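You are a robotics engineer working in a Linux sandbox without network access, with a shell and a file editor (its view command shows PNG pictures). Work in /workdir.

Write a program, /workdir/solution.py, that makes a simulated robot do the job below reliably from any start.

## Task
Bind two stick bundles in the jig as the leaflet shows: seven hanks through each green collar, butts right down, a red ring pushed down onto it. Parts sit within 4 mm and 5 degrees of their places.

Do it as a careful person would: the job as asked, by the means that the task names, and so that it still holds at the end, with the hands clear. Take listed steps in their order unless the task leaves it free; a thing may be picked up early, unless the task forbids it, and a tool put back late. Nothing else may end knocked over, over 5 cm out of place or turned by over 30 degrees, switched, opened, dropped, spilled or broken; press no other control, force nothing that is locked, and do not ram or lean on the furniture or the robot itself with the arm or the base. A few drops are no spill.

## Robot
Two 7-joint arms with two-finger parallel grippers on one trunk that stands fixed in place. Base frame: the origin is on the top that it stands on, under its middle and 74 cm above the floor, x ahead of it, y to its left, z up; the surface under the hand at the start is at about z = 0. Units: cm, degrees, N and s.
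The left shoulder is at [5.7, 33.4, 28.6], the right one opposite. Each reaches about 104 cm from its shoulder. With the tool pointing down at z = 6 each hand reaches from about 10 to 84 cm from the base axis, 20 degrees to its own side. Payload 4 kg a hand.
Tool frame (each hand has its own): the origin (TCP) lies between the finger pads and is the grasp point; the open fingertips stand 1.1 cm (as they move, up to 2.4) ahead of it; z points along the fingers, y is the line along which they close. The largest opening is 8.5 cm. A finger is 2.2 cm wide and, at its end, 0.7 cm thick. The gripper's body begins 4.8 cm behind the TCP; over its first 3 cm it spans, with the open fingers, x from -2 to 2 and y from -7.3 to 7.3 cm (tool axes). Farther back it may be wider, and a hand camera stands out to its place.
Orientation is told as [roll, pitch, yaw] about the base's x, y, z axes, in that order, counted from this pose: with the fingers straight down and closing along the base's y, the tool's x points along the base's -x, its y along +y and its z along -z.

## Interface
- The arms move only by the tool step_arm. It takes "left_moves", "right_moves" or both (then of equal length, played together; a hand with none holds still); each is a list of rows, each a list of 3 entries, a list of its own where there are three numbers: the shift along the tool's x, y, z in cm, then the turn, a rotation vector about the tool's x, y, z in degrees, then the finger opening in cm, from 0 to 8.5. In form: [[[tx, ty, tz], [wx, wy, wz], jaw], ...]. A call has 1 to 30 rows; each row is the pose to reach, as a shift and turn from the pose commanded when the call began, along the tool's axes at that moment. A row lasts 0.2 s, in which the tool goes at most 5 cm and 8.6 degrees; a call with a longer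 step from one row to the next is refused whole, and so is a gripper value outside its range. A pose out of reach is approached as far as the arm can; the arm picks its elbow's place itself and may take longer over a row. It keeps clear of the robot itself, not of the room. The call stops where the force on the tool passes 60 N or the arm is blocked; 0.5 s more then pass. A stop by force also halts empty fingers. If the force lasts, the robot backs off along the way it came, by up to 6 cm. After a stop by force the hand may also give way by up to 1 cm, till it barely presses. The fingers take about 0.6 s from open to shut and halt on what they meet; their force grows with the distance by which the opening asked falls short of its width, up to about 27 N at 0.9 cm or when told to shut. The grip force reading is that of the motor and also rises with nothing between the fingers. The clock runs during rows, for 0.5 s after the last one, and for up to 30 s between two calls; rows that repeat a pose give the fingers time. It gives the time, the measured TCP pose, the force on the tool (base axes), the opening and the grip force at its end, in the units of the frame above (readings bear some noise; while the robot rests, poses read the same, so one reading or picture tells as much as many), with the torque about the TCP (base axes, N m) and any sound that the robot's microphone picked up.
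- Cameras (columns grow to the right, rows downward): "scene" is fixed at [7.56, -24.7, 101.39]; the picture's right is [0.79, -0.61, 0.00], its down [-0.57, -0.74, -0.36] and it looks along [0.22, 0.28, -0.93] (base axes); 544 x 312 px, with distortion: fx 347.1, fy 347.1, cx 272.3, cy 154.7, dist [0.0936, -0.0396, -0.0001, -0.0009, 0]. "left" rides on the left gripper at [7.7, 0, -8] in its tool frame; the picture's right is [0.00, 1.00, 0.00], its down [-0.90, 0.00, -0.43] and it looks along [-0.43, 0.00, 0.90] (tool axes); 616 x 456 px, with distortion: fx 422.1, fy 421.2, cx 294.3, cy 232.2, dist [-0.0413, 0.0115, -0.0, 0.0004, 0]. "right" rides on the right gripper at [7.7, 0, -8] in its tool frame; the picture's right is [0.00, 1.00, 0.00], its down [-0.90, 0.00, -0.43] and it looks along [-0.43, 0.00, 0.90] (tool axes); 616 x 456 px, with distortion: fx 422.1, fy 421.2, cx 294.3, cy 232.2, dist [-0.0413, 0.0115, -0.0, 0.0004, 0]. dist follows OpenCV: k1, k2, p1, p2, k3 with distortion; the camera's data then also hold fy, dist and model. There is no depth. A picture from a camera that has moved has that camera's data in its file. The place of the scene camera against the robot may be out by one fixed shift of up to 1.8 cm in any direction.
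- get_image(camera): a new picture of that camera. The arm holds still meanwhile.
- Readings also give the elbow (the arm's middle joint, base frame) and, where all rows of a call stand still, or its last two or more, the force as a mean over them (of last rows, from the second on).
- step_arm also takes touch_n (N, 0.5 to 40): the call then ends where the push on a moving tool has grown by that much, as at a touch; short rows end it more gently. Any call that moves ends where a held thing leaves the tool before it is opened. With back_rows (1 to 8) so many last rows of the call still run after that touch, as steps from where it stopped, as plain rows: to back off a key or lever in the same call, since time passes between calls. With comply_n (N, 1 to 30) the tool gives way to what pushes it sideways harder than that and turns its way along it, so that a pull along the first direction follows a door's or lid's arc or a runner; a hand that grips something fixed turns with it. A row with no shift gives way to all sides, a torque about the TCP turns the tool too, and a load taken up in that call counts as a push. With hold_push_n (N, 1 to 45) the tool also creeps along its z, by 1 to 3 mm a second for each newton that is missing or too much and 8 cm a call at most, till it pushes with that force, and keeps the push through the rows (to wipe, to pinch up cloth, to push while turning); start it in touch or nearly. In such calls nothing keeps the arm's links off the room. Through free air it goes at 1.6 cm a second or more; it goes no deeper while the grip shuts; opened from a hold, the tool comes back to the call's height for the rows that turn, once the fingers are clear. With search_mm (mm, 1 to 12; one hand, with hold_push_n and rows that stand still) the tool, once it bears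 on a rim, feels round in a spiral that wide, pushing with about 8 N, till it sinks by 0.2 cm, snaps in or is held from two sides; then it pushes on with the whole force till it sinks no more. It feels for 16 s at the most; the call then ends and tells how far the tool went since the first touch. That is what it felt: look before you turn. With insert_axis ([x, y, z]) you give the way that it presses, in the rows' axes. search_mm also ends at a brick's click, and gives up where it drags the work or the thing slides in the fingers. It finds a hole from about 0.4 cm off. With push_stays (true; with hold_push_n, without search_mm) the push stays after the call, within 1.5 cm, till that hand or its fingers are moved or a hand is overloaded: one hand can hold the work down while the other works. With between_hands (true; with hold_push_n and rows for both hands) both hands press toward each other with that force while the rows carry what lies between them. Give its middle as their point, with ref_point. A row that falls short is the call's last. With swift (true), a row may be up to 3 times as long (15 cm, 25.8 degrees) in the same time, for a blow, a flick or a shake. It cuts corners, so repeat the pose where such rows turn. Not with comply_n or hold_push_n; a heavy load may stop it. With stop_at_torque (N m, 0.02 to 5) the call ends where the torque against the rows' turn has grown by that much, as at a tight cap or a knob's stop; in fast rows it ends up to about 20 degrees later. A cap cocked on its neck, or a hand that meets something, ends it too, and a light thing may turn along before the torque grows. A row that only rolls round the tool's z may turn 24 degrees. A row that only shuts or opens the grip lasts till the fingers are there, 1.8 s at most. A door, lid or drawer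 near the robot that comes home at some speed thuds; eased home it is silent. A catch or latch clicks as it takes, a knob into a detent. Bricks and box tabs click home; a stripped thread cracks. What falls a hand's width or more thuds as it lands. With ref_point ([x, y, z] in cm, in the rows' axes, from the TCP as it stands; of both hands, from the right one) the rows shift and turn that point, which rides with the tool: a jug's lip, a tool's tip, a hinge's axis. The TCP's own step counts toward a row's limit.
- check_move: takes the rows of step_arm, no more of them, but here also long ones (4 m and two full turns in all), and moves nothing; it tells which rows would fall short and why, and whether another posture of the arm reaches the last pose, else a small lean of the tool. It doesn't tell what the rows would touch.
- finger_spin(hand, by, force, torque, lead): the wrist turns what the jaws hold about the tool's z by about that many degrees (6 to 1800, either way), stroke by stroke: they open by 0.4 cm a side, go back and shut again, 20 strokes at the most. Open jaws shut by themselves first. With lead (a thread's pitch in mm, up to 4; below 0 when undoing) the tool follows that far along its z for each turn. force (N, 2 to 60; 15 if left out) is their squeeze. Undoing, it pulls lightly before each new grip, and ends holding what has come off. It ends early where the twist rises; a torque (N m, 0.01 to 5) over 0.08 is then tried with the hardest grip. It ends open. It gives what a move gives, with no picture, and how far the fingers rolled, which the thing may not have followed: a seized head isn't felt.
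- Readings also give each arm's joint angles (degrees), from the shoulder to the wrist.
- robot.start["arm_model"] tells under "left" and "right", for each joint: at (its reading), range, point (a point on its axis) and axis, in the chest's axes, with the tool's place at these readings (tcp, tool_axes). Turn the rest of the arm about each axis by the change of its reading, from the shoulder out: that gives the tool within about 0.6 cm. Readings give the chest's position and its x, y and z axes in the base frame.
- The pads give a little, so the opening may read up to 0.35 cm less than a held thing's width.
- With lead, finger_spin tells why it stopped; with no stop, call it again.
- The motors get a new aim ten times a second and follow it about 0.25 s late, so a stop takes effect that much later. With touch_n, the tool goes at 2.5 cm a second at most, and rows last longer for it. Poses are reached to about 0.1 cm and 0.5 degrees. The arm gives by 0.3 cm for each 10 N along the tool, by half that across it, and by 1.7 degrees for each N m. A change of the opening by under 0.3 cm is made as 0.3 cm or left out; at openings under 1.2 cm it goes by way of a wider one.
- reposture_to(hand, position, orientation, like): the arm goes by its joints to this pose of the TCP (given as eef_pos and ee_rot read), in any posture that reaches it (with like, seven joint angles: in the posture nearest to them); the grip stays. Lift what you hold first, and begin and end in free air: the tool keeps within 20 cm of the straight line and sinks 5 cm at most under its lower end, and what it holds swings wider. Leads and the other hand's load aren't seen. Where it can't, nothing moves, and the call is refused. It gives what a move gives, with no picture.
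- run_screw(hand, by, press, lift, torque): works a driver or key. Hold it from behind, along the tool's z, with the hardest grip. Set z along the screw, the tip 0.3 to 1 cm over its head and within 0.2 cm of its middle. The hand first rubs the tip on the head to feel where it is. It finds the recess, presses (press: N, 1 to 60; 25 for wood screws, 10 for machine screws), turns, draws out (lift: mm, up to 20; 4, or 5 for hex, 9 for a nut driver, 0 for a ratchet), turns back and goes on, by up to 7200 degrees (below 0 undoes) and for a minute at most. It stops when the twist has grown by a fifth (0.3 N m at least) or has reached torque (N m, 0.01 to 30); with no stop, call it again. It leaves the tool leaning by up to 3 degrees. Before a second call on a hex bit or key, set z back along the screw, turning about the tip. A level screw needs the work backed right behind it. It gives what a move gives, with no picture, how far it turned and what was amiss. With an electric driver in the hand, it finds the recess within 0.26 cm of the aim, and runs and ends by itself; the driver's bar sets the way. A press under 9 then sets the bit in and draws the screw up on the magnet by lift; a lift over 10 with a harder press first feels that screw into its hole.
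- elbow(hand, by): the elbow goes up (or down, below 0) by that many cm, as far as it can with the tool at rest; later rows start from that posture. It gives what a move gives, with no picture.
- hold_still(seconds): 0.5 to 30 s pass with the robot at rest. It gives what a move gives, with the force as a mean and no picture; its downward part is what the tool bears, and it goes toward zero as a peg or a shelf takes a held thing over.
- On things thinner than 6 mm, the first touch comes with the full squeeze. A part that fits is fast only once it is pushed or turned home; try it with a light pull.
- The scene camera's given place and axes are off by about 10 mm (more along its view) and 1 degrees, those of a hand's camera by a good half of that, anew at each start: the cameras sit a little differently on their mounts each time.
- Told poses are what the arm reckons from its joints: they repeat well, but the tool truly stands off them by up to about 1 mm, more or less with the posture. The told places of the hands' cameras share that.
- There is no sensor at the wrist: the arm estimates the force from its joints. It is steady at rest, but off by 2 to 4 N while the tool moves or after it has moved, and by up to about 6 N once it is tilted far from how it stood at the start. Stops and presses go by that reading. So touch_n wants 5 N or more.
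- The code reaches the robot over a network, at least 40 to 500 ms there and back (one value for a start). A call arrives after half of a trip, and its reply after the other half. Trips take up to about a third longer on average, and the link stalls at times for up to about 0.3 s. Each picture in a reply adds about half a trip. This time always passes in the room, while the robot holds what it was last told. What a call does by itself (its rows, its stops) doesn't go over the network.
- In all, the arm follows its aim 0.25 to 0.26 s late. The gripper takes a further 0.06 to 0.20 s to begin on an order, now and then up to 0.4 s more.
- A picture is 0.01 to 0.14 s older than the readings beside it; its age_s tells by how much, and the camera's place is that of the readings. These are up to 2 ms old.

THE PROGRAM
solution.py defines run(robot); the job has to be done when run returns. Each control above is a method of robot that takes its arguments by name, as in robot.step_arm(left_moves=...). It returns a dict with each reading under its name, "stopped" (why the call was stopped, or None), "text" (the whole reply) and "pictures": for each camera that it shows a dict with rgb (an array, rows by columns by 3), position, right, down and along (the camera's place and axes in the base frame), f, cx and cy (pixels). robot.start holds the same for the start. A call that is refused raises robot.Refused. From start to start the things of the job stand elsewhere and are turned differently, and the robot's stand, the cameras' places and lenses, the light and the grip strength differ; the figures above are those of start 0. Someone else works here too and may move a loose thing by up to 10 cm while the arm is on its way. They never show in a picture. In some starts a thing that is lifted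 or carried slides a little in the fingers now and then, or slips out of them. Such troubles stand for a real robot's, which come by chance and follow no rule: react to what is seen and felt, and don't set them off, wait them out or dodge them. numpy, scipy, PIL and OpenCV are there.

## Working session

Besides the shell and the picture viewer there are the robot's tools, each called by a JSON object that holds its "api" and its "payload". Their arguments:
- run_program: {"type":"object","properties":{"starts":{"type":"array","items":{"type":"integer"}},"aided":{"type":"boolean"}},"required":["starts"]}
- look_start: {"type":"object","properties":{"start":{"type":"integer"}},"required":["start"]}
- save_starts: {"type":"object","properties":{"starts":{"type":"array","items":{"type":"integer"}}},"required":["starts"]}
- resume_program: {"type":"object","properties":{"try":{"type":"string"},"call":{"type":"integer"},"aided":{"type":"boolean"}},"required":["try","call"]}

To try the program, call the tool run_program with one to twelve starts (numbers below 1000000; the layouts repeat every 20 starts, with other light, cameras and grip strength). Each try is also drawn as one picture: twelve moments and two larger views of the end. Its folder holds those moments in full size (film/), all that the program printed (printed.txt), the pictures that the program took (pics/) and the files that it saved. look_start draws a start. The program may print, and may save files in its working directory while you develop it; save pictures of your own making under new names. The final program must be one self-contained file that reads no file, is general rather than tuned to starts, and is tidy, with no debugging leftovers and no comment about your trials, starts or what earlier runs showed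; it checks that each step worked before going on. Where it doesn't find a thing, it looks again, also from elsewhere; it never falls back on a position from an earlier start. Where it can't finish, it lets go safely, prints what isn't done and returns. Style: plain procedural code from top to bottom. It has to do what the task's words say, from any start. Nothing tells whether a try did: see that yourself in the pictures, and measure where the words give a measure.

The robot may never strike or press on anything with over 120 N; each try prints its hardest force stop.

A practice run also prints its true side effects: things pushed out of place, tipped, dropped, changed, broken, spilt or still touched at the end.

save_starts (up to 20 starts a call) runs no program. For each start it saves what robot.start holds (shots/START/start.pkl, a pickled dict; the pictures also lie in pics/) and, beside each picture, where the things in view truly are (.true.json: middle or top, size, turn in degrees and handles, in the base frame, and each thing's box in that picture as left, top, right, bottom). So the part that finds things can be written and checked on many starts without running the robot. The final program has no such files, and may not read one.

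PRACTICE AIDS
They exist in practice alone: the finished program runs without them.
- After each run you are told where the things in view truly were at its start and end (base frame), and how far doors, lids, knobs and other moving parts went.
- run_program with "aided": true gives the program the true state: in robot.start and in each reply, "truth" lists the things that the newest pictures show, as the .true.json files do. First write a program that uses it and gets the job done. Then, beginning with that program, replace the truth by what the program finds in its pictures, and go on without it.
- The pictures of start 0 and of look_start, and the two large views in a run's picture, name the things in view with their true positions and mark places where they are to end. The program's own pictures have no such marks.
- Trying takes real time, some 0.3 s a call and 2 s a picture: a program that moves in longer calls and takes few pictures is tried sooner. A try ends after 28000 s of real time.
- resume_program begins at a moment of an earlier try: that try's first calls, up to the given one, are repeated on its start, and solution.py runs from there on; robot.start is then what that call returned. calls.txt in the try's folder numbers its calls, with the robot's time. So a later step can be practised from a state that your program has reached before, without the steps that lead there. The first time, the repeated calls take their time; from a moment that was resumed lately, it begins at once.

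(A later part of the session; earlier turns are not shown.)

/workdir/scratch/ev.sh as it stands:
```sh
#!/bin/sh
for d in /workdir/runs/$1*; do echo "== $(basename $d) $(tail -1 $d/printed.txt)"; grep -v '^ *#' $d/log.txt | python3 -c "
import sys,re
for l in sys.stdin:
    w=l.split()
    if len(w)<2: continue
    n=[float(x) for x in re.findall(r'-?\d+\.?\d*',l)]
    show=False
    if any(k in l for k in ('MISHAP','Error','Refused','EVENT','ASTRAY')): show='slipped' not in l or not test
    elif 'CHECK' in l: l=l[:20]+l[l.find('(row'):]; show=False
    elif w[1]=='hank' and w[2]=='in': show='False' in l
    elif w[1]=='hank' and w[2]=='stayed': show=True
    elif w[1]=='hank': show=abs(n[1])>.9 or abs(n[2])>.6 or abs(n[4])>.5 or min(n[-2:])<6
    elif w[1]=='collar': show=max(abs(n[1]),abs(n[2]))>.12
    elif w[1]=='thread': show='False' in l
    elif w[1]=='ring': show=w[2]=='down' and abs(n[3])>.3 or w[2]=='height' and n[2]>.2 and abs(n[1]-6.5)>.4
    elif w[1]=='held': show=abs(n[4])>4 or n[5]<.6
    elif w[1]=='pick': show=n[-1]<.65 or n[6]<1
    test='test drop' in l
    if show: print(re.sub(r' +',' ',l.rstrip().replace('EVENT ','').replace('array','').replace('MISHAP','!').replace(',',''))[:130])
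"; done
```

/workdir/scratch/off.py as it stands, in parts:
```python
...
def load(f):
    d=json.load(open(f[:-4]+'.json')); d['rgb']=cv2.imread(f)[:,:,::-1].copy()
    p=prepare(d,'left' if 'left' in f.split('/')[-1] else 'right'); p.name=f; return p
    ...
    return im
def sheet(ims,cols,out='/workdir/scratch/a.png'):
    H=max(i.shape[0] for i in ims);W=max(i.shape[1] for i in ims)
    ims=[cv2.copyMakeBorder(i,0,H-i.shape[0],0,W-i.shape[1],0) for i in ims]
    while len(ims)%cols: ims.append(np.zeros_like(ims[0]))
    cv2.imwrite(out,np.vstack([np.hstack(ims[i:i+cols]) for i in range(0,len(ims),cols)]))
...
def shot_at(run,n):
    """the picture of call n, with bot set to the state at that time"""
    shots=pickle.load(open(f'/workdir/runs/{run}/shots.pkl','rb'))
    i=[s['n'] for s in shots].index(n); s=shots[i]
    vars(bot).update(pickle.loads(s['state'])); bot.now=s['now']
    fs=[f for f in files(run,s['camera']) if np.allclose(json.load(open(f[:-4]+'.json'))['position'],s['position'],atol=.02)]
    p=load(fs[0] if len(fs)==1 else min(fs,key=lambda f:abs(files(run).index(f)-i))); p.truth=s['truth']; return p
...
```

{"api": "run_program", "payload": {"starts": [230,231,232,233,234,235,236,237,238,239]}}

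```text
start 230: the program ran to its end; ended at 918 s after 457 calls; force stops 0; side effects: none; picture: runs/053_start230/film.png
truly, at the start (base frame, cm): palm stick hank middle [42.6, 34.5, 13.3], turned -90.0 degrees; palm stick hank middle [42.6, 29.5, 13.3], turned -90.0 degrees; palm stick hank middle [42.6, 24.5, 13.3], turned -90.0 degrees; palm stick hank middle [42.6, 19.5, 13.3], turned -90.0 degrees; palm stick hank middle [37.6, 32.0, 13.3], turned -90.0 degrees; palm stick hank middle [37.6, 27.0, 13.3], turned -90.0 degrees; palm stick hank middle [37.6, 22.0, 13.3], turned -90.0 degrees; green raffia collar middle [27.4, 16.4, 1.4], turned 4.0 degrees; palm stick hank middle [42.6, -17.5, 13.3], turned -90.0 degrees; palm stick hank middle [42.6, -22.5, 13.3], turned -90.0 degrees; palm stick hank middle [42.6, -27.5, 13.3], turned -90.0 degrees; palm stick hank middle [42.6, -32.5, 13.3], turned -90.0 degrees; palm stick hank middle [37.6, -20.0, 13.3], turned -90.0 degrees; palm stick hank middle [37.6, -25.0, 13.3], turned -90.0 degrees; palm stick hank middle [37.6, -30.0, 13.3], turned -90.0 degrees; green raffia collar middle [15.0, -19.1, 1.4], turned -131.0 degrees
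truly, at the end (base frame, cm): palm stick hank middle [33.2, 8.7, 13.7], turned -90.0 degrees; palm stick hank middle [34.5, 9.4, 13.7], turned -89.0 degrees; palm stick hank middle [35.6, 8.6, 13.7], turned -90.0 degrees; palm stick hank middle [34.5, 8.0, 13.7], turned -90.0 degrees; palm stick hank middle [33.3, 7.3, 13.7], turned -90.0 degrees; palm stick hank middle [35.7, 7.3, 13.7], turned -90.0 degrees; green raffia collar middle [34.5, 8.0, 4.8], turned -11.0 degrees; red raffia ring middle [34.4, 8.1, 7.0], turned -164.0 degrees; palm stick hank middle [34.5, -6.0, 13.7], turned -90.0 degrees; palm stick hank middle [35.7, -6.7, 13.7], turned -90.0 degrees; palm stick hank middle [35.8, -5.3, 13.7], turned -90.0 degrees; palm stick hank middle [34.5, -4.6, 13.7], turned -90.0 degrees; palm stick hank middle [33.4, -5.3, 13.7], turned -90.0 degrees; green raffia collar middle [34.5, -6.0, 4.8], turned -133.0 degrees; red raffia ring middle [34.5, -6.0, 7.0], turned 122.0 degrees; broom bundle middle [41.2, 59.0, 1.2], turned -90.0 degrees
Both bundles are bound.

start 231: the program ran to its end; ended at 955 s after 467 calls; force stops 0; side effects: none; picture: runs/053_start231/film.png
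truly, at the start (base frame, cm): palm stick hank middle [42.6, 34.5, 13.3], turned -90.0 degrees; palm stick hank middle [42.6, 29.5, 13.3], turned -90.0 degrees; palm stick hank middle [42.6, 24.5, 13.3], turned -90.0 degrees; palm stick hank middle [42.6, 19.5, 13.3], turned -90.0 degrees; palm stick hank middle [37.6, 32.0, 13.3], turned -90.0 degrees; palm stick hank middle [37.6, 27.0, 13.3], turned -90.0 degrees; palm stick hank middle [37.6, 22.0, 13.3], turned -90.0 degrees; green raffia collar middle [25.9, 19.6, 1.4], turned 148.0 degrees; red raffia ring middle [17.6, 23.3, 0.8], turned 8.0 degrees; palm stick hank middle [42.6, -17.5, 13.3], turned -90.0 degrees; palm stick hank middle [42.6, -22.5, 13.3], turned -90.0 degrees; palm stick hank middle [42.6, -27.5, 13.3], turned -90.0 degrees; palm stick hank middle [42.6, -32.5, 13.3], turned -90.0 degrees; palm stick hank middle [37.6, -20.0, 13.3], turned -90.0 degrees; palm stick hank middle [37.6, -25.0, 13.3], turned -90.0 degrees; palm stick hank middle [37.6, -30.0, 13.3], turned -90.0 degrees
truly, at the end (base frame, cm): palm stick hank middle [33.3, 8.8, 13.7], turned -90.0 degrees; palm stick hank middle [34.5, 9.4, 13.7], turned -90.0 degrees; palm stick hank middle [35.7, 8.7, 13.7], turned -90.0 degrees; palm stick hank middle [34.5, 8.0, 13.7], turned -90.0 degrees; palm stick hank middle [33.2, 7.4, 13.7], turned -90.0 degrees; palm stick hank middle [34.4, 6.7, 13.7], turned -90.0 degrees; palm stick hank middle [35.7, 7.3, 13.7], turned -90.0 degrees; green raffia collar middle [34.5, 8.0, 4.8], turned 149.0 degrees; red raffia ring middle [34.5, 8.0, 7.0], turned -90.0 degrees; palm stick hank middle [34.5, -6.0, 13.7], turned -90.0 degrees; palm stick hank middle [35.7, -6.7, 13.7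], turned -90.0 degrees; palm stick hank middle [34.5, -7.5, 13.7], turned -90.0 degrees; palm stick hank middle [33.3, -6.7, 13.7], turned -90.0 degrees; palm stick hank middle [35.7, -5.3, 13.7], turned -90.0 degrees; palm stick hank middle [34.5, -4.7, 13.7], turned -90.0 degrees; palm stick hank middle [33.3, -5.3, 13.7], turned -90.0 degrees
Both bundles are bound.

start 232: the program ran to its end; ended at 984 s after 527 calls; force stops 0; side effects: none; picture: runs/053_start232/film.png
truly, at the start (base frame, cm): palm stick hank middle [37.6, 29.5, 13.3], turned -90.0 degrees; palm stick hank middle [37.6, 24.5, 13.3], turned -90.0 degrees; palm stick hank middle [37.6, 19.5, 13.3], turned -90.0 degrees; palm stick hank middle [37.6, 14.5, 13.3], turned -90.0 degrees; palm stick hank middle [32.6, 27.0, 13.3], turned -90.0 degrees; palm stick hank middle [32.6, 22.0, 13.3], turned -90.0 degrees; palm stick hank middle [32.6, 17.0, 13.3], turned -90.0 degrees; green raffia collar middle [18.8, 5.8, 1.4], turned -14.0 degrees; red raffia ring middle [23.2, 16.0, 0.8], turned 104.0 degrees; palm stick hank middle [37.6, -22.5, 13.3], turned -90.0 degrees; palm stick hank middle [37.6, -27.5, 13.3], turned -90.0 degrees; palm stick hank middle [37.6, -32.5, 13.3], turned -90.0 degrees; palm stick hank middle [37.6, -37.5, 13.3], turned -90.0 degrees; palm stick hank middle [32.6, -25.0, 13.3], turned -90.0 degrees; palm stick hank middle [32.6, -30.0, 13.3], turned -90.0 degrees; palm stick hank middle [32.6, -35.0, 13.3], turned -90.0 degrees
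truly, at the end (base frame, cm): palm stick hank middle [28.4, 3.7, 13.7], turned 0.0 degrees; palm stick hank middle [29.5, 4.4, 13.7], turned -90.0 degrees; palm stick hank middle [30.7, 3.6, 13.7], turned -90.0 degrees; palm stick hank middle [29.5, 3.0, 13.7], turned -90.0 degrees; palm stick hank middle [28.3, 2.3, 13.7], turned -90.0 degrees; palm stick hank middle [29.5, 1.6, 13.7], turned -90.0 degrees; palm stick hank middle [30.8, 2.3, 13.7], turned -90.0 degrees; green raffia collar middle [29.5, 3.0, 4.8], turned 15.0 degrees; red raffia ring middle [29.5, 3.0, 7.0], turned 30.0 degrees; palm stick hank middle [29.5, -11.0, 13.7], turned -90.0 degrees; palm stick hank middle [30.7, -11.8, 13.7], turned -92.0 degrees; palm stick hank middle [29.5, -12.4, 13.7], turned -90.0 degrees; palm stick hank middle [28.3, -11.7, 13.7], turned -91.0 degrees; palm stick hank middle [30.8, -10.3, 13.7], turned -90.0 degrees; palm stick hank middle [29.5, -9.7, 13.7], turned -90.0 degrees; palm stick hank middle [28.4, -10.3, 13.7], turned -90.0 degrees
Both bundles are bound.

start 233: the program ran to its end; ended at 1006 s after 483 calls; force stops 0; side effects: none; picture: runs/053_start233/film.png
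truly, at the start (base frame, cm): palm stick hank middle [42.6, 24.5, 13.3], turned -90.0 degrees; palm stick hank middle [42.6, 19.5, 13.3], turned -90.0 degrees; palm stick hank middle [42.6, 14.5, 13.3], turned -90.0 degrees; palm stick hank middle [42.6, 9.5, 13.3], turned -90.0 degrees; palm stick hank middle [37.6, 22.0, 13.3], turned -90.0 degrees; palm stick hank middle [37.6, 17.0, 13.3], turned -90.0 degrees; palm stick hank middle [37.6, 12.0, 13.3], turned -90.0 degrees; green raffia collar middle [14.8, -3.5, 1.4], turned -100.0 degrees; red raffia ring middle [13.7, 17.3, 0.8], turned 157.0 degrees; palm stick hank middle [42.6, -27.5, 13.3], turned -90.0 degrees; palm stick hank middle [42.6, -32.5, 13.3], turned -90.0 degrees; palm stick hank middle [42.6, -37.5, 13.3], turned -90.0 degrees; palm stick hank middle [42.6, -42.5, 13.3], turned -90.0 degrees; palm stick hank middle [37.6, -30.0, 13.3], turned -90.0 degrees; palm stick hank middle [37.6, -35.0, 13.3], turned -90.0 degrees; palm stick hank middle [37.6, -40.0, 13.3], turned -90.0 degrees
truly, at the end (base frame, cm): palm stick hank middle [33.3, -1.3, 13.7], turned -90.0 degrees; palm stick hank middle [34.5, -0.6, 13.7], turned -90.0 degrees; palm stick hank middle [35.9, -1.3, 13.7], turned -90.0 degrees; palm stick hank middle [34.5, -2.0, 13.7], turned -90.0 degrees; palm stick hank middle [33.3, -2.7, 13.7], turned -90.0 degrees; palm stick hank middle [34.4, -3.4, 13.7], turned -90.0 degrees; palm stick hank middle [35.7, -2.7, 13.7], turned -91.0 degrees; green raffia collar middle [34.5, -2.0, 4.8], turned -101.0 degrees; red raffia ring middle [34.5, -2.0, 7.0], turned 29.0 degrees; palm stick hank middle [34.5, -16.0, 13.7], turned -89.0 degrees; palm stick hank middle [35.6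, -16.7, 13.7], turned -90.0 degrees; palm stick hank middle [34.5, -17.4, 13.7], turned -88.0 degrees; palm stick hank middle [33.2, -16.7, 13.7], turned -89.0 degrees; palm stick hank middle [35.7, -15.4, 13.7], turned -90.0 degrees; palm stick hank middle [34.5, -14.6, 13.7], turned -90.0 degrees; palm stick hank middle [33.3, -15.3, 13.7], turned -90.0 degrees
Both bundles are bound.

start 234: the program ran to its end; ended at 994 s after 504 calls; force stops 0; side effects: none; picture: runs/053_start234/film.png
truly, at the start (base frame, cm): palm stick hank middle [42.6, 34.5, 13.3], turned -90.0 degrees; palm stick hank middle [42.6, 29.5, 13.3], turned -90.0 degrees; palm stick hank middle [42.6, 24.5, 13.3], turned -90.0 degrees; palm stick hank middle [42.6, 19.5, 13.3], turned -90.0 degrees; palm stick hank middle [37.6, 32.0, 13.3], turned -90.0 degrees; palm stick hank middle [37.6, 27.0, 13.3], turned -90.0 degrees; palm stick hank middle [37.6, 22.0, 13.3], turned -90.0 degrees; green raffia collar middle [14.1, 10.4, 1.4], turned 4.0 degrees; red raffia ring middle [20.1, 29.0, 0.8], turned -149.0 degrees; palm stick hank middle [42.6, -17.5, 13.3], turned -90.0 degrees; palm stick hank middle [42.6, -22.5, 13.3], turned -90.0 degrees; palm stick hank middle [42.6, -27.5, 13.3], turned -90.0 degrees; palm stick hank middle [42.6, -32.5, 13.3], turned -90.0 degrees; palm stick hank middle [37.6, -20.0, 13.3], turned -90.0 degrees; palm stick hank middle [37.6, -25.0, 13.3], turned -90.0 degrees; palm stick hank middle [37.6, -30.0, 13.3], turned -90.0 degrees
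truly, at the end (base frame, cm): palm stick hank middle [33.1, 8.7, 13.7], turned -88.0 degrees; palm stick hank middle [34.5, 9.5, 13.7], turned -90.0 degrees; palm stick hank middle [35.7, 8.7, 13.7], turned -90.0 degrees; palm stick hank middle [34.5, 8.0, 13.7], turned -90.0 degrees; palm stick hank middle [33.4, 7.3, 13.7], turned -90.0 degrees; palm stick hank middle [34.6, 6.7, 13.7], turned -90.0 degrees; palm stick hank middle [35.7, 7.3, 13.7], turned -90.0 degrees; green raffia collar middle [34.4, 8.0, 4.8], turned -1.0 degrees; red raffia ring middle [34.4, 8.0, 7.0], turned -60.0 degrees; palm stick hank middle [34.5, -6.0, 13.7], turned -90.0 degrees; palm stick hank middle [35.6, -6.7, 13.7], turned -91.0 degrees; palm stick hank middle [34.5, -7.5, 13.7], turned -90.0 degrees; palm stick hank middle [33.3, -6.7, 13.7], turned -90.0 degrees; palm stick hank middle [35.6, -5.3, 13.7], turned -90.0 degrees; palm stick hank middle [34.5, -4.6, 13.7], turned -90.0 degrees; palm stick hank middle [33.2, -5.3, 13.7], turned -91.0 degrees
Both bundles are bound.

start 235: the program ran to its end; ended at 906 s after 508 calls; force stops 0; side effects: none; picture: runs/053_start235/film.png
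truly, at the start (base frame, cm): palm stick hank middle [42.6, 24.5, 13.3], turned -90.0 degrees; palm stick hank middle [42.6, 19.5, 13.3], turned -90.0 degrees; palm stick hank middle [42.6, 14.5, 13.3], turned -90.0 degrees; palm stick hank middle [42.6, 9.5, 13.3], turned -90.0 degrees; palm stick hank middle [37.6, 22.0, 13.3], turned -90.0 degrees; palm stick hank middle [37.6, 17.0, 13.3], turned -90.0 degrees; palm stick hank middle [37.6, 12.0, 13.3], turned -90.0 degrees; green raffia collar middle [21.8, -5.6, 1.4], turned 129.0 degrees; red raffia ring middle [18.8, 11.7, 0.8], turned -30.0 degrees; palm stick hank middle [42.6, -27.5, 13.3], turned -90.0 degrees; palm stick hank middle [42.6, -32.5, 13.3], turned -90.0 degrees; palm stick hank middle [42.6, -37.5, 13.3], turned -90.0 degrees; palm stick hank middle [42.6, -42.5, 13.3], turned -90.0 degrees; palm stick hank middle [37.6, -30.0, 13.3], turned -90.0 degrees; palm stick hank middle [37.6, -35.0, 13.3], turned -90.0 degrees; palm stick hank middle [37.6, -40.0, 13.3], turned -90.0 degrees
truly, at the end (base frame, cm): palm stick hank middle [33.3, -1.3, 13.7], turned -90.0 degrees; palm stick hank middle [34.5, -0.6, 13.7], turned -89.0 degrees; palm stick hank middle [35.8, -1.3, 13.7], turned -90.0 degrees; palm stick hank middle [34.5, -2.0, 13.7], turned -89.0 degrees; palm stick hank middle [33.3, -2.8, 13.7], turned -86.0 degrees; palm stick hank middle [34.5, -3.3, 13.7], turned -89.0 degrees; palm stick hank middle [35.6, -2.7, 13.7], turned -90.0 degrees; green raffia collar middle [34.5, -2.0, 4.8], turned 126.0 degrees; red raffia ring middle [34.5, -2.0, 7.0], turned -140.0 degrees; palm stick hank middle [34.5, -16.0, 13.7], turned -90.0 degrees; palm stick hank middle [35.6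, -16.7, 13.7], turned -90.0 degrees; palm stick hank middle [34.6, -17.3, 13.7], turned -90.0 degrees; palm stick hank middle [33.4, -16.6, 13.7], turned -90.0 degrees; palm stick hank middle [35.6, -15.4, 13.7], turned -90.0 degrees; palm stick hank middle [34.4, -14.5, 13.7], turned -90.0 degrees; palm stick hank middle [33.2, -15.2, 13.7], turned -90.0 degrees
Both bundles are bound.

start 236: the program ran to its end; ended at 1024 s after 523 calls; force stops 0; side effects: none; picture: runs/053_start236/film.png
truly, at the start (base frame, cm): palm stick hank middle [42.6, 24.5, 13.3], turned -90.0 degrees; palm stick hank middle [42.6, 19.5, 13.3], turned -90.0 degrees; palm stick hank middle [42.6, 14.5, 13.3], turned -90.0 degrees; palm stick hank middle [42.6, 9.5, 13.3], turned -90.0 degrees; palm stick hank middle [37.6, 22.0, 13.3], turned -90.0 degrees; palm stick hank middle [37.6, 17.0, 13.3], turned -90.0 degrees; palm stick hank middle [37.6, 12.0, 13.3], turned -90.0 degrees; green raffia collar middle [25.8, 8.9, 1.4], turned -56.0 degrees; red raffia ring middle [20.2, 19.3, 0.8], turned -44.0 degrees; palm stick hank middle [42.6, -27.5, 13.3], turned -90.0 degrees; palm stick hank middle [42.6, -32.5, 13.3], turned -90.0 degrees; palm stick hank middle [42.6, -37.5, 13.3], turned -90.0 degrees; palm stick hank middle [42.6, -42.5, 13.3], turned -90.0 degrees; palm stick hank middle [37.6, -30.0, 13.3], turned -90.0 degrees; palm stick hank middle [37.6, -35.0, 13.3], turned -90.0 degrees; palm stick hank middle [37.6, -40.0, 13.3], turned -90.0 degrees
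truly, at the end (base frame, cm): palm stick hank middle [33.3, -1.3, 13.7], turned -90.0 degrees; palm stick hank middle [34.5, -0.5, 13.7], turned -90.0 degrees; palm stick hank middle [35.7, -1.4, 13.7], turned -91.0 degrees; palm stick hank middle [34.5, -2.0, 13.7], turned -90.0 degrees; palm stick hank middle [33.3, -2.7, 13.7], turned -90.0 degrees; palm stick hank middle [34.5, -3.3, 13.7], turned 30.0 degrees; palm stick hank middle [35.8, -2.7, 13.7], turned -90.0 degrees; green raffia collar middle [34.6, -2.0, 4.8], turned -59.0 degrees; red raffia ring middle [34.6, -1.9, 7.0], turned -44.0 degrees; palm stick hank middle [34.5, -16.0, 13.7], turned -90.0 degrees; palm stick hank middle [35.8, -16.6, 13.7], turned -90.0 degrees; palm stick hank middle [34.5, -17.4, 13.7], turned -90.0 degrees; palm stick hank middle [33.3, -16.7, 13.7], turned -90.0 degrees; palm stick hank middle [35.7, -15.3, 13.7], turned -91.0 degrees; palm stick hank middle [34.5, -14.6, 13.7], turned -90.0 degrees; palm stick hank middle [33.3, -15.3, 13.7], turned -90.0 degrees
Both bundles are bound.

start 237: the program ran to its end; ended at 816 s after 456 calls; force stops 0; side effects: none; picture: runs/053_start237/film.png
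truly, at the start (base frame, cm): palm stick hank middle [42.6, 44.5, 13.3], turned -90.0 degrees; palm stick hank middle [42.6, 39.5, 13.3], turned -90.0 degrees; palm stick hank middle [42.6, 34.5, 13.3], turned -90.0 degrees; palm stick hank middle [42.6, 29.5, 13.3], turned -90.0 degrees; palm stick hank middle [37.6, 42.0, 13.3], turned -90.0 degrees; palm stick hank middle [37.6, 37.0, 13.3], turned -90.0 degrees; palm stick hank middle [37.6, 32.0, 13.3], turned -90.0 degrees; green raffia collar middle [23.4, 9.0, 1.4], turned -109.0 degrees; red raffia ring middle [25.4, 28.6, 0.8], turned -130.0 degrees; palm stick hank middle [42.6, -7.5, 13.3], turned -90.0 degrees; palm stick hank middle [42.6, -12.5, 13.3], turned -90.0 degrees; palm stick hank middle [42.6, -17.5, 13.3], turned -90.0 degrees; palm stick hank middle [42.6, -22.5, 13.3], turned -90.0 degrees; palm stick hank middle [37.6, -10.0, 13.3], turned -90.0 degrees; palm stick hank middle [37.6, -15.0, 13.3], turned -90.0 degrees; palm stick hank middle [37.6, -20.0, 13.3], turned -90.0 degrees
truly, at the end (base frame, cm): palm stick hank middle [33.4, 18.7, 13.7], turned -90.0 degrees; palm stick hank middle [34.5, 19.4, 13.7], turned -90.0 degrees; palm stick hank middle [35.8, 18.7, 13.7], turned -90.0 degrees; palm stick hank middle [34.5, 18.0, 13.7], turned -90.0 degrees; palm stick hank middle [33.3, 17.3, 13.7], turned -89.0 degrees; palm stick hank middle [34.4, 16.7, 13.7], turned -90.0 degrees; palm stick hank middle [35.7, 17.3, 13.7], turned -90.0 degrees; green raffia collar middle [34.5, 18.0, 4.8], turned -109.0 degrees; red raffia ring middle [34.5, 18.0, 7.0], turned -118.0 degrees; palm stick hank middle [34.5, 4.0, 13.7], turned -90.0 degrees; palm stick hank middle [35.6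, 3.4, 13.7], turned -90.0 degrees; palm stick hank middle [34.5, 2.7, 13.7], turned -90.0 degrees; palm stick hank middle [33.3, 3.3, 13.7], turned -90.0 degrees; palm stick hank middle [35.7, 4.7, 13.7], turned -90.0 degrees; palm stick hank middle [34.5, 5.4, 13.7], turned -90.0 degrees; palm stick hank middle [33.3, 4.7, 13.7], turned -90.0 degrees
Both bundles are bound.

start 238: the program ran to its end; ended at 857 s after 456 calls; force stops 0; side effects: none; picture: runs/053_start238/film.png
truly, at the start (base frame, cm): palm stick hank middle [42.6, 44.5, 13.3], turned -90.0 degrees; palm stick hank middle [42.6, 39.5, 13.3], turned -90.0 degrees; palm stick hank middle [42.6, 34.5, 13.3], turned -90.0 degrees; palm stick hank middle [42.6, 29.5, 13.3], turned -90.0 degrees; palm stick hank middle [37.6, 42.0, 13.3], turned -90.0 degrees; palm stick hank middle [37.6, 37.0, 13.3], turned -90.0 degrees; palm stick hank middle [37.6, 32.0, 13.3], turned -90.0 degrees; green raffia collar middle [23.3, 23.9, 1.4], turned 73.0 degrees; red raffia ring middle [27.1, 32.1, 0.8], turned 15.0 degrees; palm stick hank middle [42.6, -7.5, 13.3], turned -90.0 degrees; palm stick hank middle [42.6, -12.5, 13.3], turned -90.0 degrees; palm stick hank middle [42.6, -17.5, 13.3], turned -90.0 degrees; palm stick hank middle [42.6, -22.5, 13.3], turned -90.0 degrees; palm stick hank middle [37.6, -10.0, 13.3], turned -90.0 degrees; palm stick hank middle [37.6, -15.0, 13.3], turned -90.0 degrees; palm stick hank middle [37.6, -20.0, 13.3], turned -90.0 degrees
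truly, at the end (base frame, cm): palm stick hank middle [33.2, 18.8, 13.7], turned -83.0 degrees; palm stick hank middle [34.5, 19.4, 13.7], turned -90.0 degrees; palm stick hank middle [35.6, 18.7, 13.7], turned -90.0 degrees; palm stick hank middle [34.5, 18.0, 13.7], turned -90.0 degrees; palm stick hank middle [33.3, 17.3, 13.7], turned -90.0 degrees; palm stick hank middle [34.5, 16.6, 13.7], turned -90.0 degrees; palm stick hank middle [35.6, 17.3, 13.7], turned -90.0 degrees; green raffia collar middle [34.5, 18.0, 4.8], turned 43.0 degrees; red raffia ring middle [34.5, 18.1, 7.0], turned -60.0 degrees; palm stick hank middle [34.5, 4.0, 13.7], turned -90.0 degrees; palm stick hank middle [35.6, 3.3, 13.7], turned -90.0 degrees; palm stick hank middle [34.5, 2.6, 13.7], turned -90.0 degrees; palm stick hank middle [33.4, 3.3, 13.7], turned -90.0 degrees; palm stick hank middle [35.7, 4.7, 13.7], turned -90.0 degrees; palm stick hank middle [34.5, 5.4, 13.7], turned -89.0 degrees; palm stick hank middle [33.2, 4.7, 13.7], turned -90.0 degrees
Both bundles are bound.

start 239: the program ran to its end; ended at 1004 s after 458 calls; force stops 0; side effects: none; picture: runs/053_start239/film.png
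truly, at the start (base frame, cm): palm stick hank middle [42.6, 34.5, 13.3], turned -90.0 degrees; palm stick hank middle [42.6, 29.5, 13.3], turned -90.0 degrees; palm stick hank middle [42.6, 24.5, 13.3], turned -90.0 degrees; palm stick hank middle [42.6, 19.5, 13.3], turned -90.0 degrees; palm stick hank middle [37.6, 32.0, 13.3], turned -90.0 degrees; palm stick hank middle [37.6, 27.0, 13.3], turned -90.0 degrees; palm stick hank middle [37.6, 22.0, 13.3], turned -90.0 degrees; green raffia collar middle [24.4, 16.9, 1.4], turned 82.0 degrees; red raffia ring middle [16.8, 24.3, 0.8], turned -130.0 degrees; palm stick hank middle [42.6, -17.5, 13.3], turned -90.0 degrees; palm stick hank middle [42.6, -22.5, 13.3], turned -90.0 degrees; palm stick hank middle [42.6, -27.5, 13.3], turned -90.0 degrees; palm stick hank middle [42.6, -32.5, 13.3], turned -90.0 degrees; palm stick hank middle [37.6, -20.0, 13.3], turned -90.0 degrees; palm stick hank middle [37.6, -25.0, 13.3], turned -90.0 degrees; palm stick hank middle [37.6, -30.0, 13.3], turned -90.0 degrees
truly, at the end (base frame, cm): palm stick hank middle [33.3, 8.7, 13.7], turned -90.0 degrees; palm stick hank middle [34.5, 9.4, 13.7], turned -90.0 degrees; palm stick hank middle [35.8, 8.7, 13.7], turned -90.0 degrees; palm stick hank middle [34.5, 8.0, 13.7], turned -90.0 degrees; palm stick hank middle [33.4, 7.4, 13.7], turned -90.0 degrees; palm stick hank middle [34.5, 6.6, 13.7], turned -90.0 degrees; palm stick hank middle [35.6, 7.3, 13.7], turned -90.0 degrees; green raffia collar middle [34.5, 8.0, 4.8], turned 82.0 degrees; red raffia ring middle [34.5, 8.0, 7.0], turned -1.0 degrees; palm stick hank middle [34.5, -6.0, 13.7], turned -90.0 degrees; palm stick hank middle [35.5, -6.7, 13.7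], turned -90.0 degrees; palm stick hank middle [33.4, -6.6, 13.7], turned -90.0 degrees; palm stick hank middle [35.7, -5.3, 13.7], turned -90.0 degrees; palm stick hank middle [34.5, -4.5, 13.7], turned -90.0 degrees; palm stick hank middle [33.2, -5.3, 13.7], turned -90.0 degrees; green raffia collar middle [34.5, -6.0, 4.8], turned -100.0 degrees
Both bundles are bound.
```

```bash
cd /workdir; sh scratch/ev.sh 053
```

```text
== 053_start230 Both bundles are bound.
 678.5 pick ring [39.53 20.24 4.8 ] [0. 0. 1.] [0.01 0.02 0. ] 0.62
 857.6 held ring [-0.82 0.07 1.54] 4.23 0.9
== 053_start231 Both bundles are bound.
 197.6 collar [-0.06 -0.15 0. ] 0.79
 896.4 held ring [-0.75 0.05 1.53] 4.02 0.93
== 053_start232 Both bundles are bound.
 89.4 ! seat_collar right the collar is no longer where it was
 546.0 ! add_hank left the part slipped out of the fingers
 589.8 found (([ 19.72 -24.66 0.5 ]) ([0.07 1. 0. ]))
 640.9 hank [0.19 0.71 0.04 0.14] [-0.18 0.01 -0.01] [39.16 16.46 28.79]
 930.9 held ring [-0.79 -0.01 1.48] 4.22 0.97
== 053_start233 Both bundles are bound.
 171.9 ! seat_collar left the collar is no longer where it was
 942.9 pick ring [ 39.7 -28.81 4.8 ] [0. 0. 1.] [-0. -0.02 0. ] 0.63
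== 053_start234 Both bundles are bound.
 820.2 held ring [-1.47 0.09 3.48] -11.77 1.0
 844.3 ! fit_ring right the ring is no longer where it was
== 053_start235 Both bundles are bound.
 755.9 ! fit_ring right the ring is no longer where it was
== 053_start236 Both bundles are bound.
 159.4 held collar [ 0.08 -0.02 1.67] -4.44 0.98
 167.6 held collar [-0.07 -0.03 1.8 ] -4.02 0.97
 242.9 hank [0.09 0.99 0.08 0.18] [-0.04 0. -0. ] [24.85 15.82 23.13]
 450.3 ! add_hank left the part slipped out of the fingers
 501.4 found (([ 15.74 -12.08 0.52]) ([0.62 0.79 0.01]))
 970.0 held ring [-0.83 0.1 1.36] 4.93 0.95
== 053_start237 Both bundles are bound.
== 053_start238 Both bundles are bound.
== 053_start239 Both bundles are bound.
 942.2 held ring [-0.81 -0.08 1.52] 4.95 0.97
```

```bash
cd /workdir; grep -v 'refine\| band \| level ' runs/053_start234/log.txt | awk '$1+0>800&&$1+0<846||/^ *#/&&f{print;f=1} $1+0>=846{exit}' | cut -c1-110 | head -34; n=$(grep -B2 '820.2 held' runs/053_start234/log.txt | grep -o '#[0-9]* pic' | tr -dc 0-9); cat > scratch/t.py <<E
import sys; sys.path.insert(0,'/workdir/scratch')
from off import *
shots=[s['n'] for s in pickle.load(open('/workdir/runs/053_start234/shots.pkl','rb'))]; i=shots.index($n)
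sheet([cv2.resize(shot_at('053_start234',n).shot['rgb'][:,:,::-1],None,fx=.7,fy=.7) for n in shots[i-1:i+3]],4)
E
python3 scratch/t.py 2>/dev/null
```

```text
 808.7 pick ring [  6.17 -13.05   0.8 ] [0. 0. 1.] [0.09 0.04 0.  ] 1.0
       #412 step right t810.6 [6.39, -12.83, 6.22] [-0.1, -15.1, -120.0] F[2.1, 1.8, 1.3] w7.03 q[ -54  -49 -1
       #413 pic right
 810.6 pick ring [  6.26 -13.01   0.8 ] [0. 0. 1.] [-0. -0.  0.] 1.0
       #414 step right t813.8 [6.48, -12.74, 2.78] [-0.1, -15.0, -120.0] F[0.2, -0.2, 1.6] w7.03 q[ -67  -43 -
       #415 step right t815.6 [6.47, -12.74, 2.8] [-0.1, -14.9, -120.0] F[0.2, -0.2, 1.6] w4.88 q[ -67  -43 -1
 815.6 way right 53 4 13.0 [  39.68  -18.74    6.76 -225.    -15.      0.  ] 4.5
       #417 step right t820.2 [40.65, -19.68, 17.64] [-0.2, -15.1, 135.0] F[-0.3, -1.1, -0.4] w4.88 q[-125  -4
       #418 pic right
 820.2 held ring [-1.47  0.09  3.48] -11.77 1.0
       #419 step right t822.2 [40.62, -19.64, 17.66] [0.1, -27.0, 135.2] F[-1.3, -0.9, -0.8] w4.88 q[-137  -48
       #420 step right t823.3 [41.61, -20.53, 10.18] [0.0, -27.0, 135.0] F[-0.5, 0.3, 0.0] w4.88 q[-141  -55 -
       #421 step right t824.8 [41.53, -20.51, 8.56] [0.1, -26.9, 135.1] F[-0.6, -0.1, 0.3] w4.88 q[-142  -57 -
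       #422 step right t828.9 [41.61, -20.44, 6.78] [0.0, -26.8, 135.1] F[-0.7, 0.2, 1.7] w4.88 q[-142  -59 -1
 828.9 set ring [ 0.05  0.05 -0.46] False
       #423 step right t830.0 [41.6, -20.43, 6.64] [0.0, -26.8, 135.1] F[-0.4, 0.3, -0.8] w7.0 q[-142  -59 -11
       #424 step right t831.1 [43.2, -22.06, 13.23] [0.0, -26.7, 135.1] F[-0.8, 0.4, 0.6] w6.96 q[-143  -54 -1
       #425 step right t833.0 [43.15, -22.04, 37.04] [0.0, -26.7, 135.2] F[-0.6, -1.0, -0.6] w6.96 q[-147  -32
       #426 repo right t840.4 [38.04, -41.94, 43.98] [0.0, -0.2, -90.1] F[-0.7, -1.2, 0.8] w7.0 q[-20   3  -5 
 840.4 way right 9 4 44.0 [ 39.47 -19.58   6.41 -89.83  62.     0.  ] 9.35
       #428 step right t841.5 [38.03, -41.95, 44.01] [0.1, -0.2, -90.2] F[-0.6, -1.2, 0.7] w7.0 q[-20   3  -5 
       #429 step right t844.3 [39.48, -24.02, 12.74] [-0.6, 62.0, -90.5] F[-0.3, -0.7, 0.2] w7.0 q[-33  46  -6
       #430 pic right
 844.3 pick ring [ 39.46 -18.52   4.8 ] [0. 0. 1.] [ 1.78 -1.44  0.  ] 0.99
 844.3 MISHAP fit_ring right the ring is no longer where it was
       #431 step left t845.6 [38.0, 42.03, 44.02] [0.0, 0.0, 90.0] F[0.4, 0.6, -0.1] w7.56 q[ -8   3   8  79  
       #432 repo left t846.9 [38.0, 42.03, 44.03] [0.0, 0.0, 90.0] F[0.4, 0.5, -0.1] w7.56 q[ -8   3   8  79  
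       #433 step right t849.0 [39.42, -23.97, 37.05] [-0.5, 61.7, -90.4] F[-1.1, -0.7, -0.7] w7.0 q[-35  17  -
       #434 repo right t852.4 [37.98, -41.97, 44.06] [-0.1, 0.3, -89.8] F[-0.7, -0.5, -0.7] w7.0 q[-20   3  -5
       #435 step right t853.7 [37.98, -41.97, 43.97] [-0.1, 0.3, -89.8] F[-0.6, -0.9, -0.5] w8.47 q[-20   3  -
       #436 step right t854.5 [37.98, -41.97, 43.97] [-0.1, 0.3, -89.8] F[-0.8, -0.8, -0.5] w8.47 q[-20   3  -
       #437 repo right t855.5 [37.98, -41.97, 43.97] [-0.1, 0.3, -89.8] F[-0.8, -0.9, -0.5] w8.47 q[-20   3  -
       #438 step right t858.8 [40.24, -16.05, 34.01] [-0.2, 62.0, -60.0] F[-1.3, -0.5, 0.0] w8.47 q[-15  31 -1
       #439 step right t860.0 [40.28, -16.06, 24.96] [-0.1, 62.1, -60.0] F[-0.5, -0.4, 0.0] w8.47 q[-14  39  -
```

View /workdir/scratch/a.png

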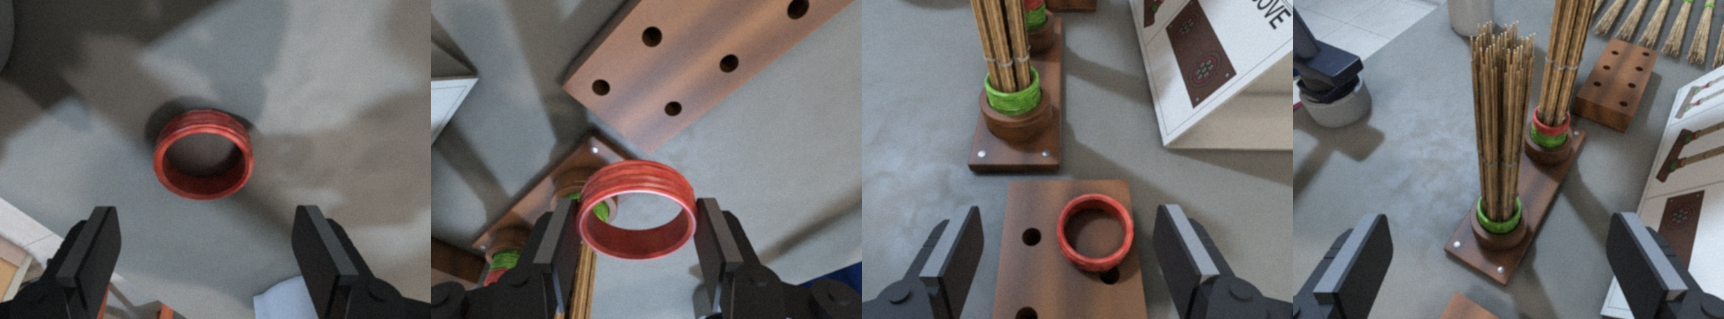

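```bash
cd /workdir; ls; ls src scratch; wc -l src/*.py; cat scratch/final.py; cat build.sh
```

```text
build.sh
pics
runs
scratch
shots
solution.py
src
start0
scratch:
a.png
b.png
base.py
body.txt
cal.pkl
cases.pkl
cases.py
collect1.py
cover.py
drops.py
ev.sh
ev014.pkl
exp1.py
fin.py
final.py
final_v1.py
geo1.py
geo2.py
geo3.py
geo4.py
geo5.py
hank1.py
keep.py
lg.sh
m_left_0.png
m_left_12.png
m_left_18.png
m_left_6.png
m_right_0.png
m_right_12.png
m_right_18.png
m_right_6.png
m_scene_0.png
m_scene_18.png
m_scene_9.png
map.py
mkcases.py
mont.py
off.py
resume.py
runs.pkl
s0.png
src_v1
src_v2
src_v3
src_v4
src_v5
sub.py
t.py
t1.py
t2.py
t3.py
t4.py
t5.py
t6.py
t7.py
t8.py
t9.py
thr.py
tilt.py
v.py
vis.py
zz_drop_all.py
zz_drop_bands.py
zz_drop_hanks.py

src:
a_head.py
b_vision.py
ba_stray.py
c_motion.py
d_job.py
z_dev.py
   49 src/a_head.py
  369 src/b_vision.py
  127 src/ba_stray.py
  289 src/c_motion.py
  729 src/d_job.py
   62 src/z_dev.py
 1625 total
"""Builds the final file: no dev parts, no notes."""
import glob, re
text=''.join(open(f).read() for f in sorted(glob.glob('/workdir/src/[a-d]*_*.py')))
lines=text.split('\n'); out=[]
for i,l in enumerate(lines):
    if l.lstrip().startswith('note('):
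        ind=len(l)-len(l.lstrip()); nxt=lines[i+1]
        if out[-1].rstrip().endswith(':') and len(nxt)-len(nxt.lstrip())<ind:
            assert out[-1].lstrip().startswith('if '), out[-1]
            out.pop()
        continue
    out.append(l)
open('/workdir/solution.py','w').write('\n'.join(out))
#!/bin/sh
cd /workdir; cat src/[a-z]*_*.py > solution.py; python3 -c "import solution"
```

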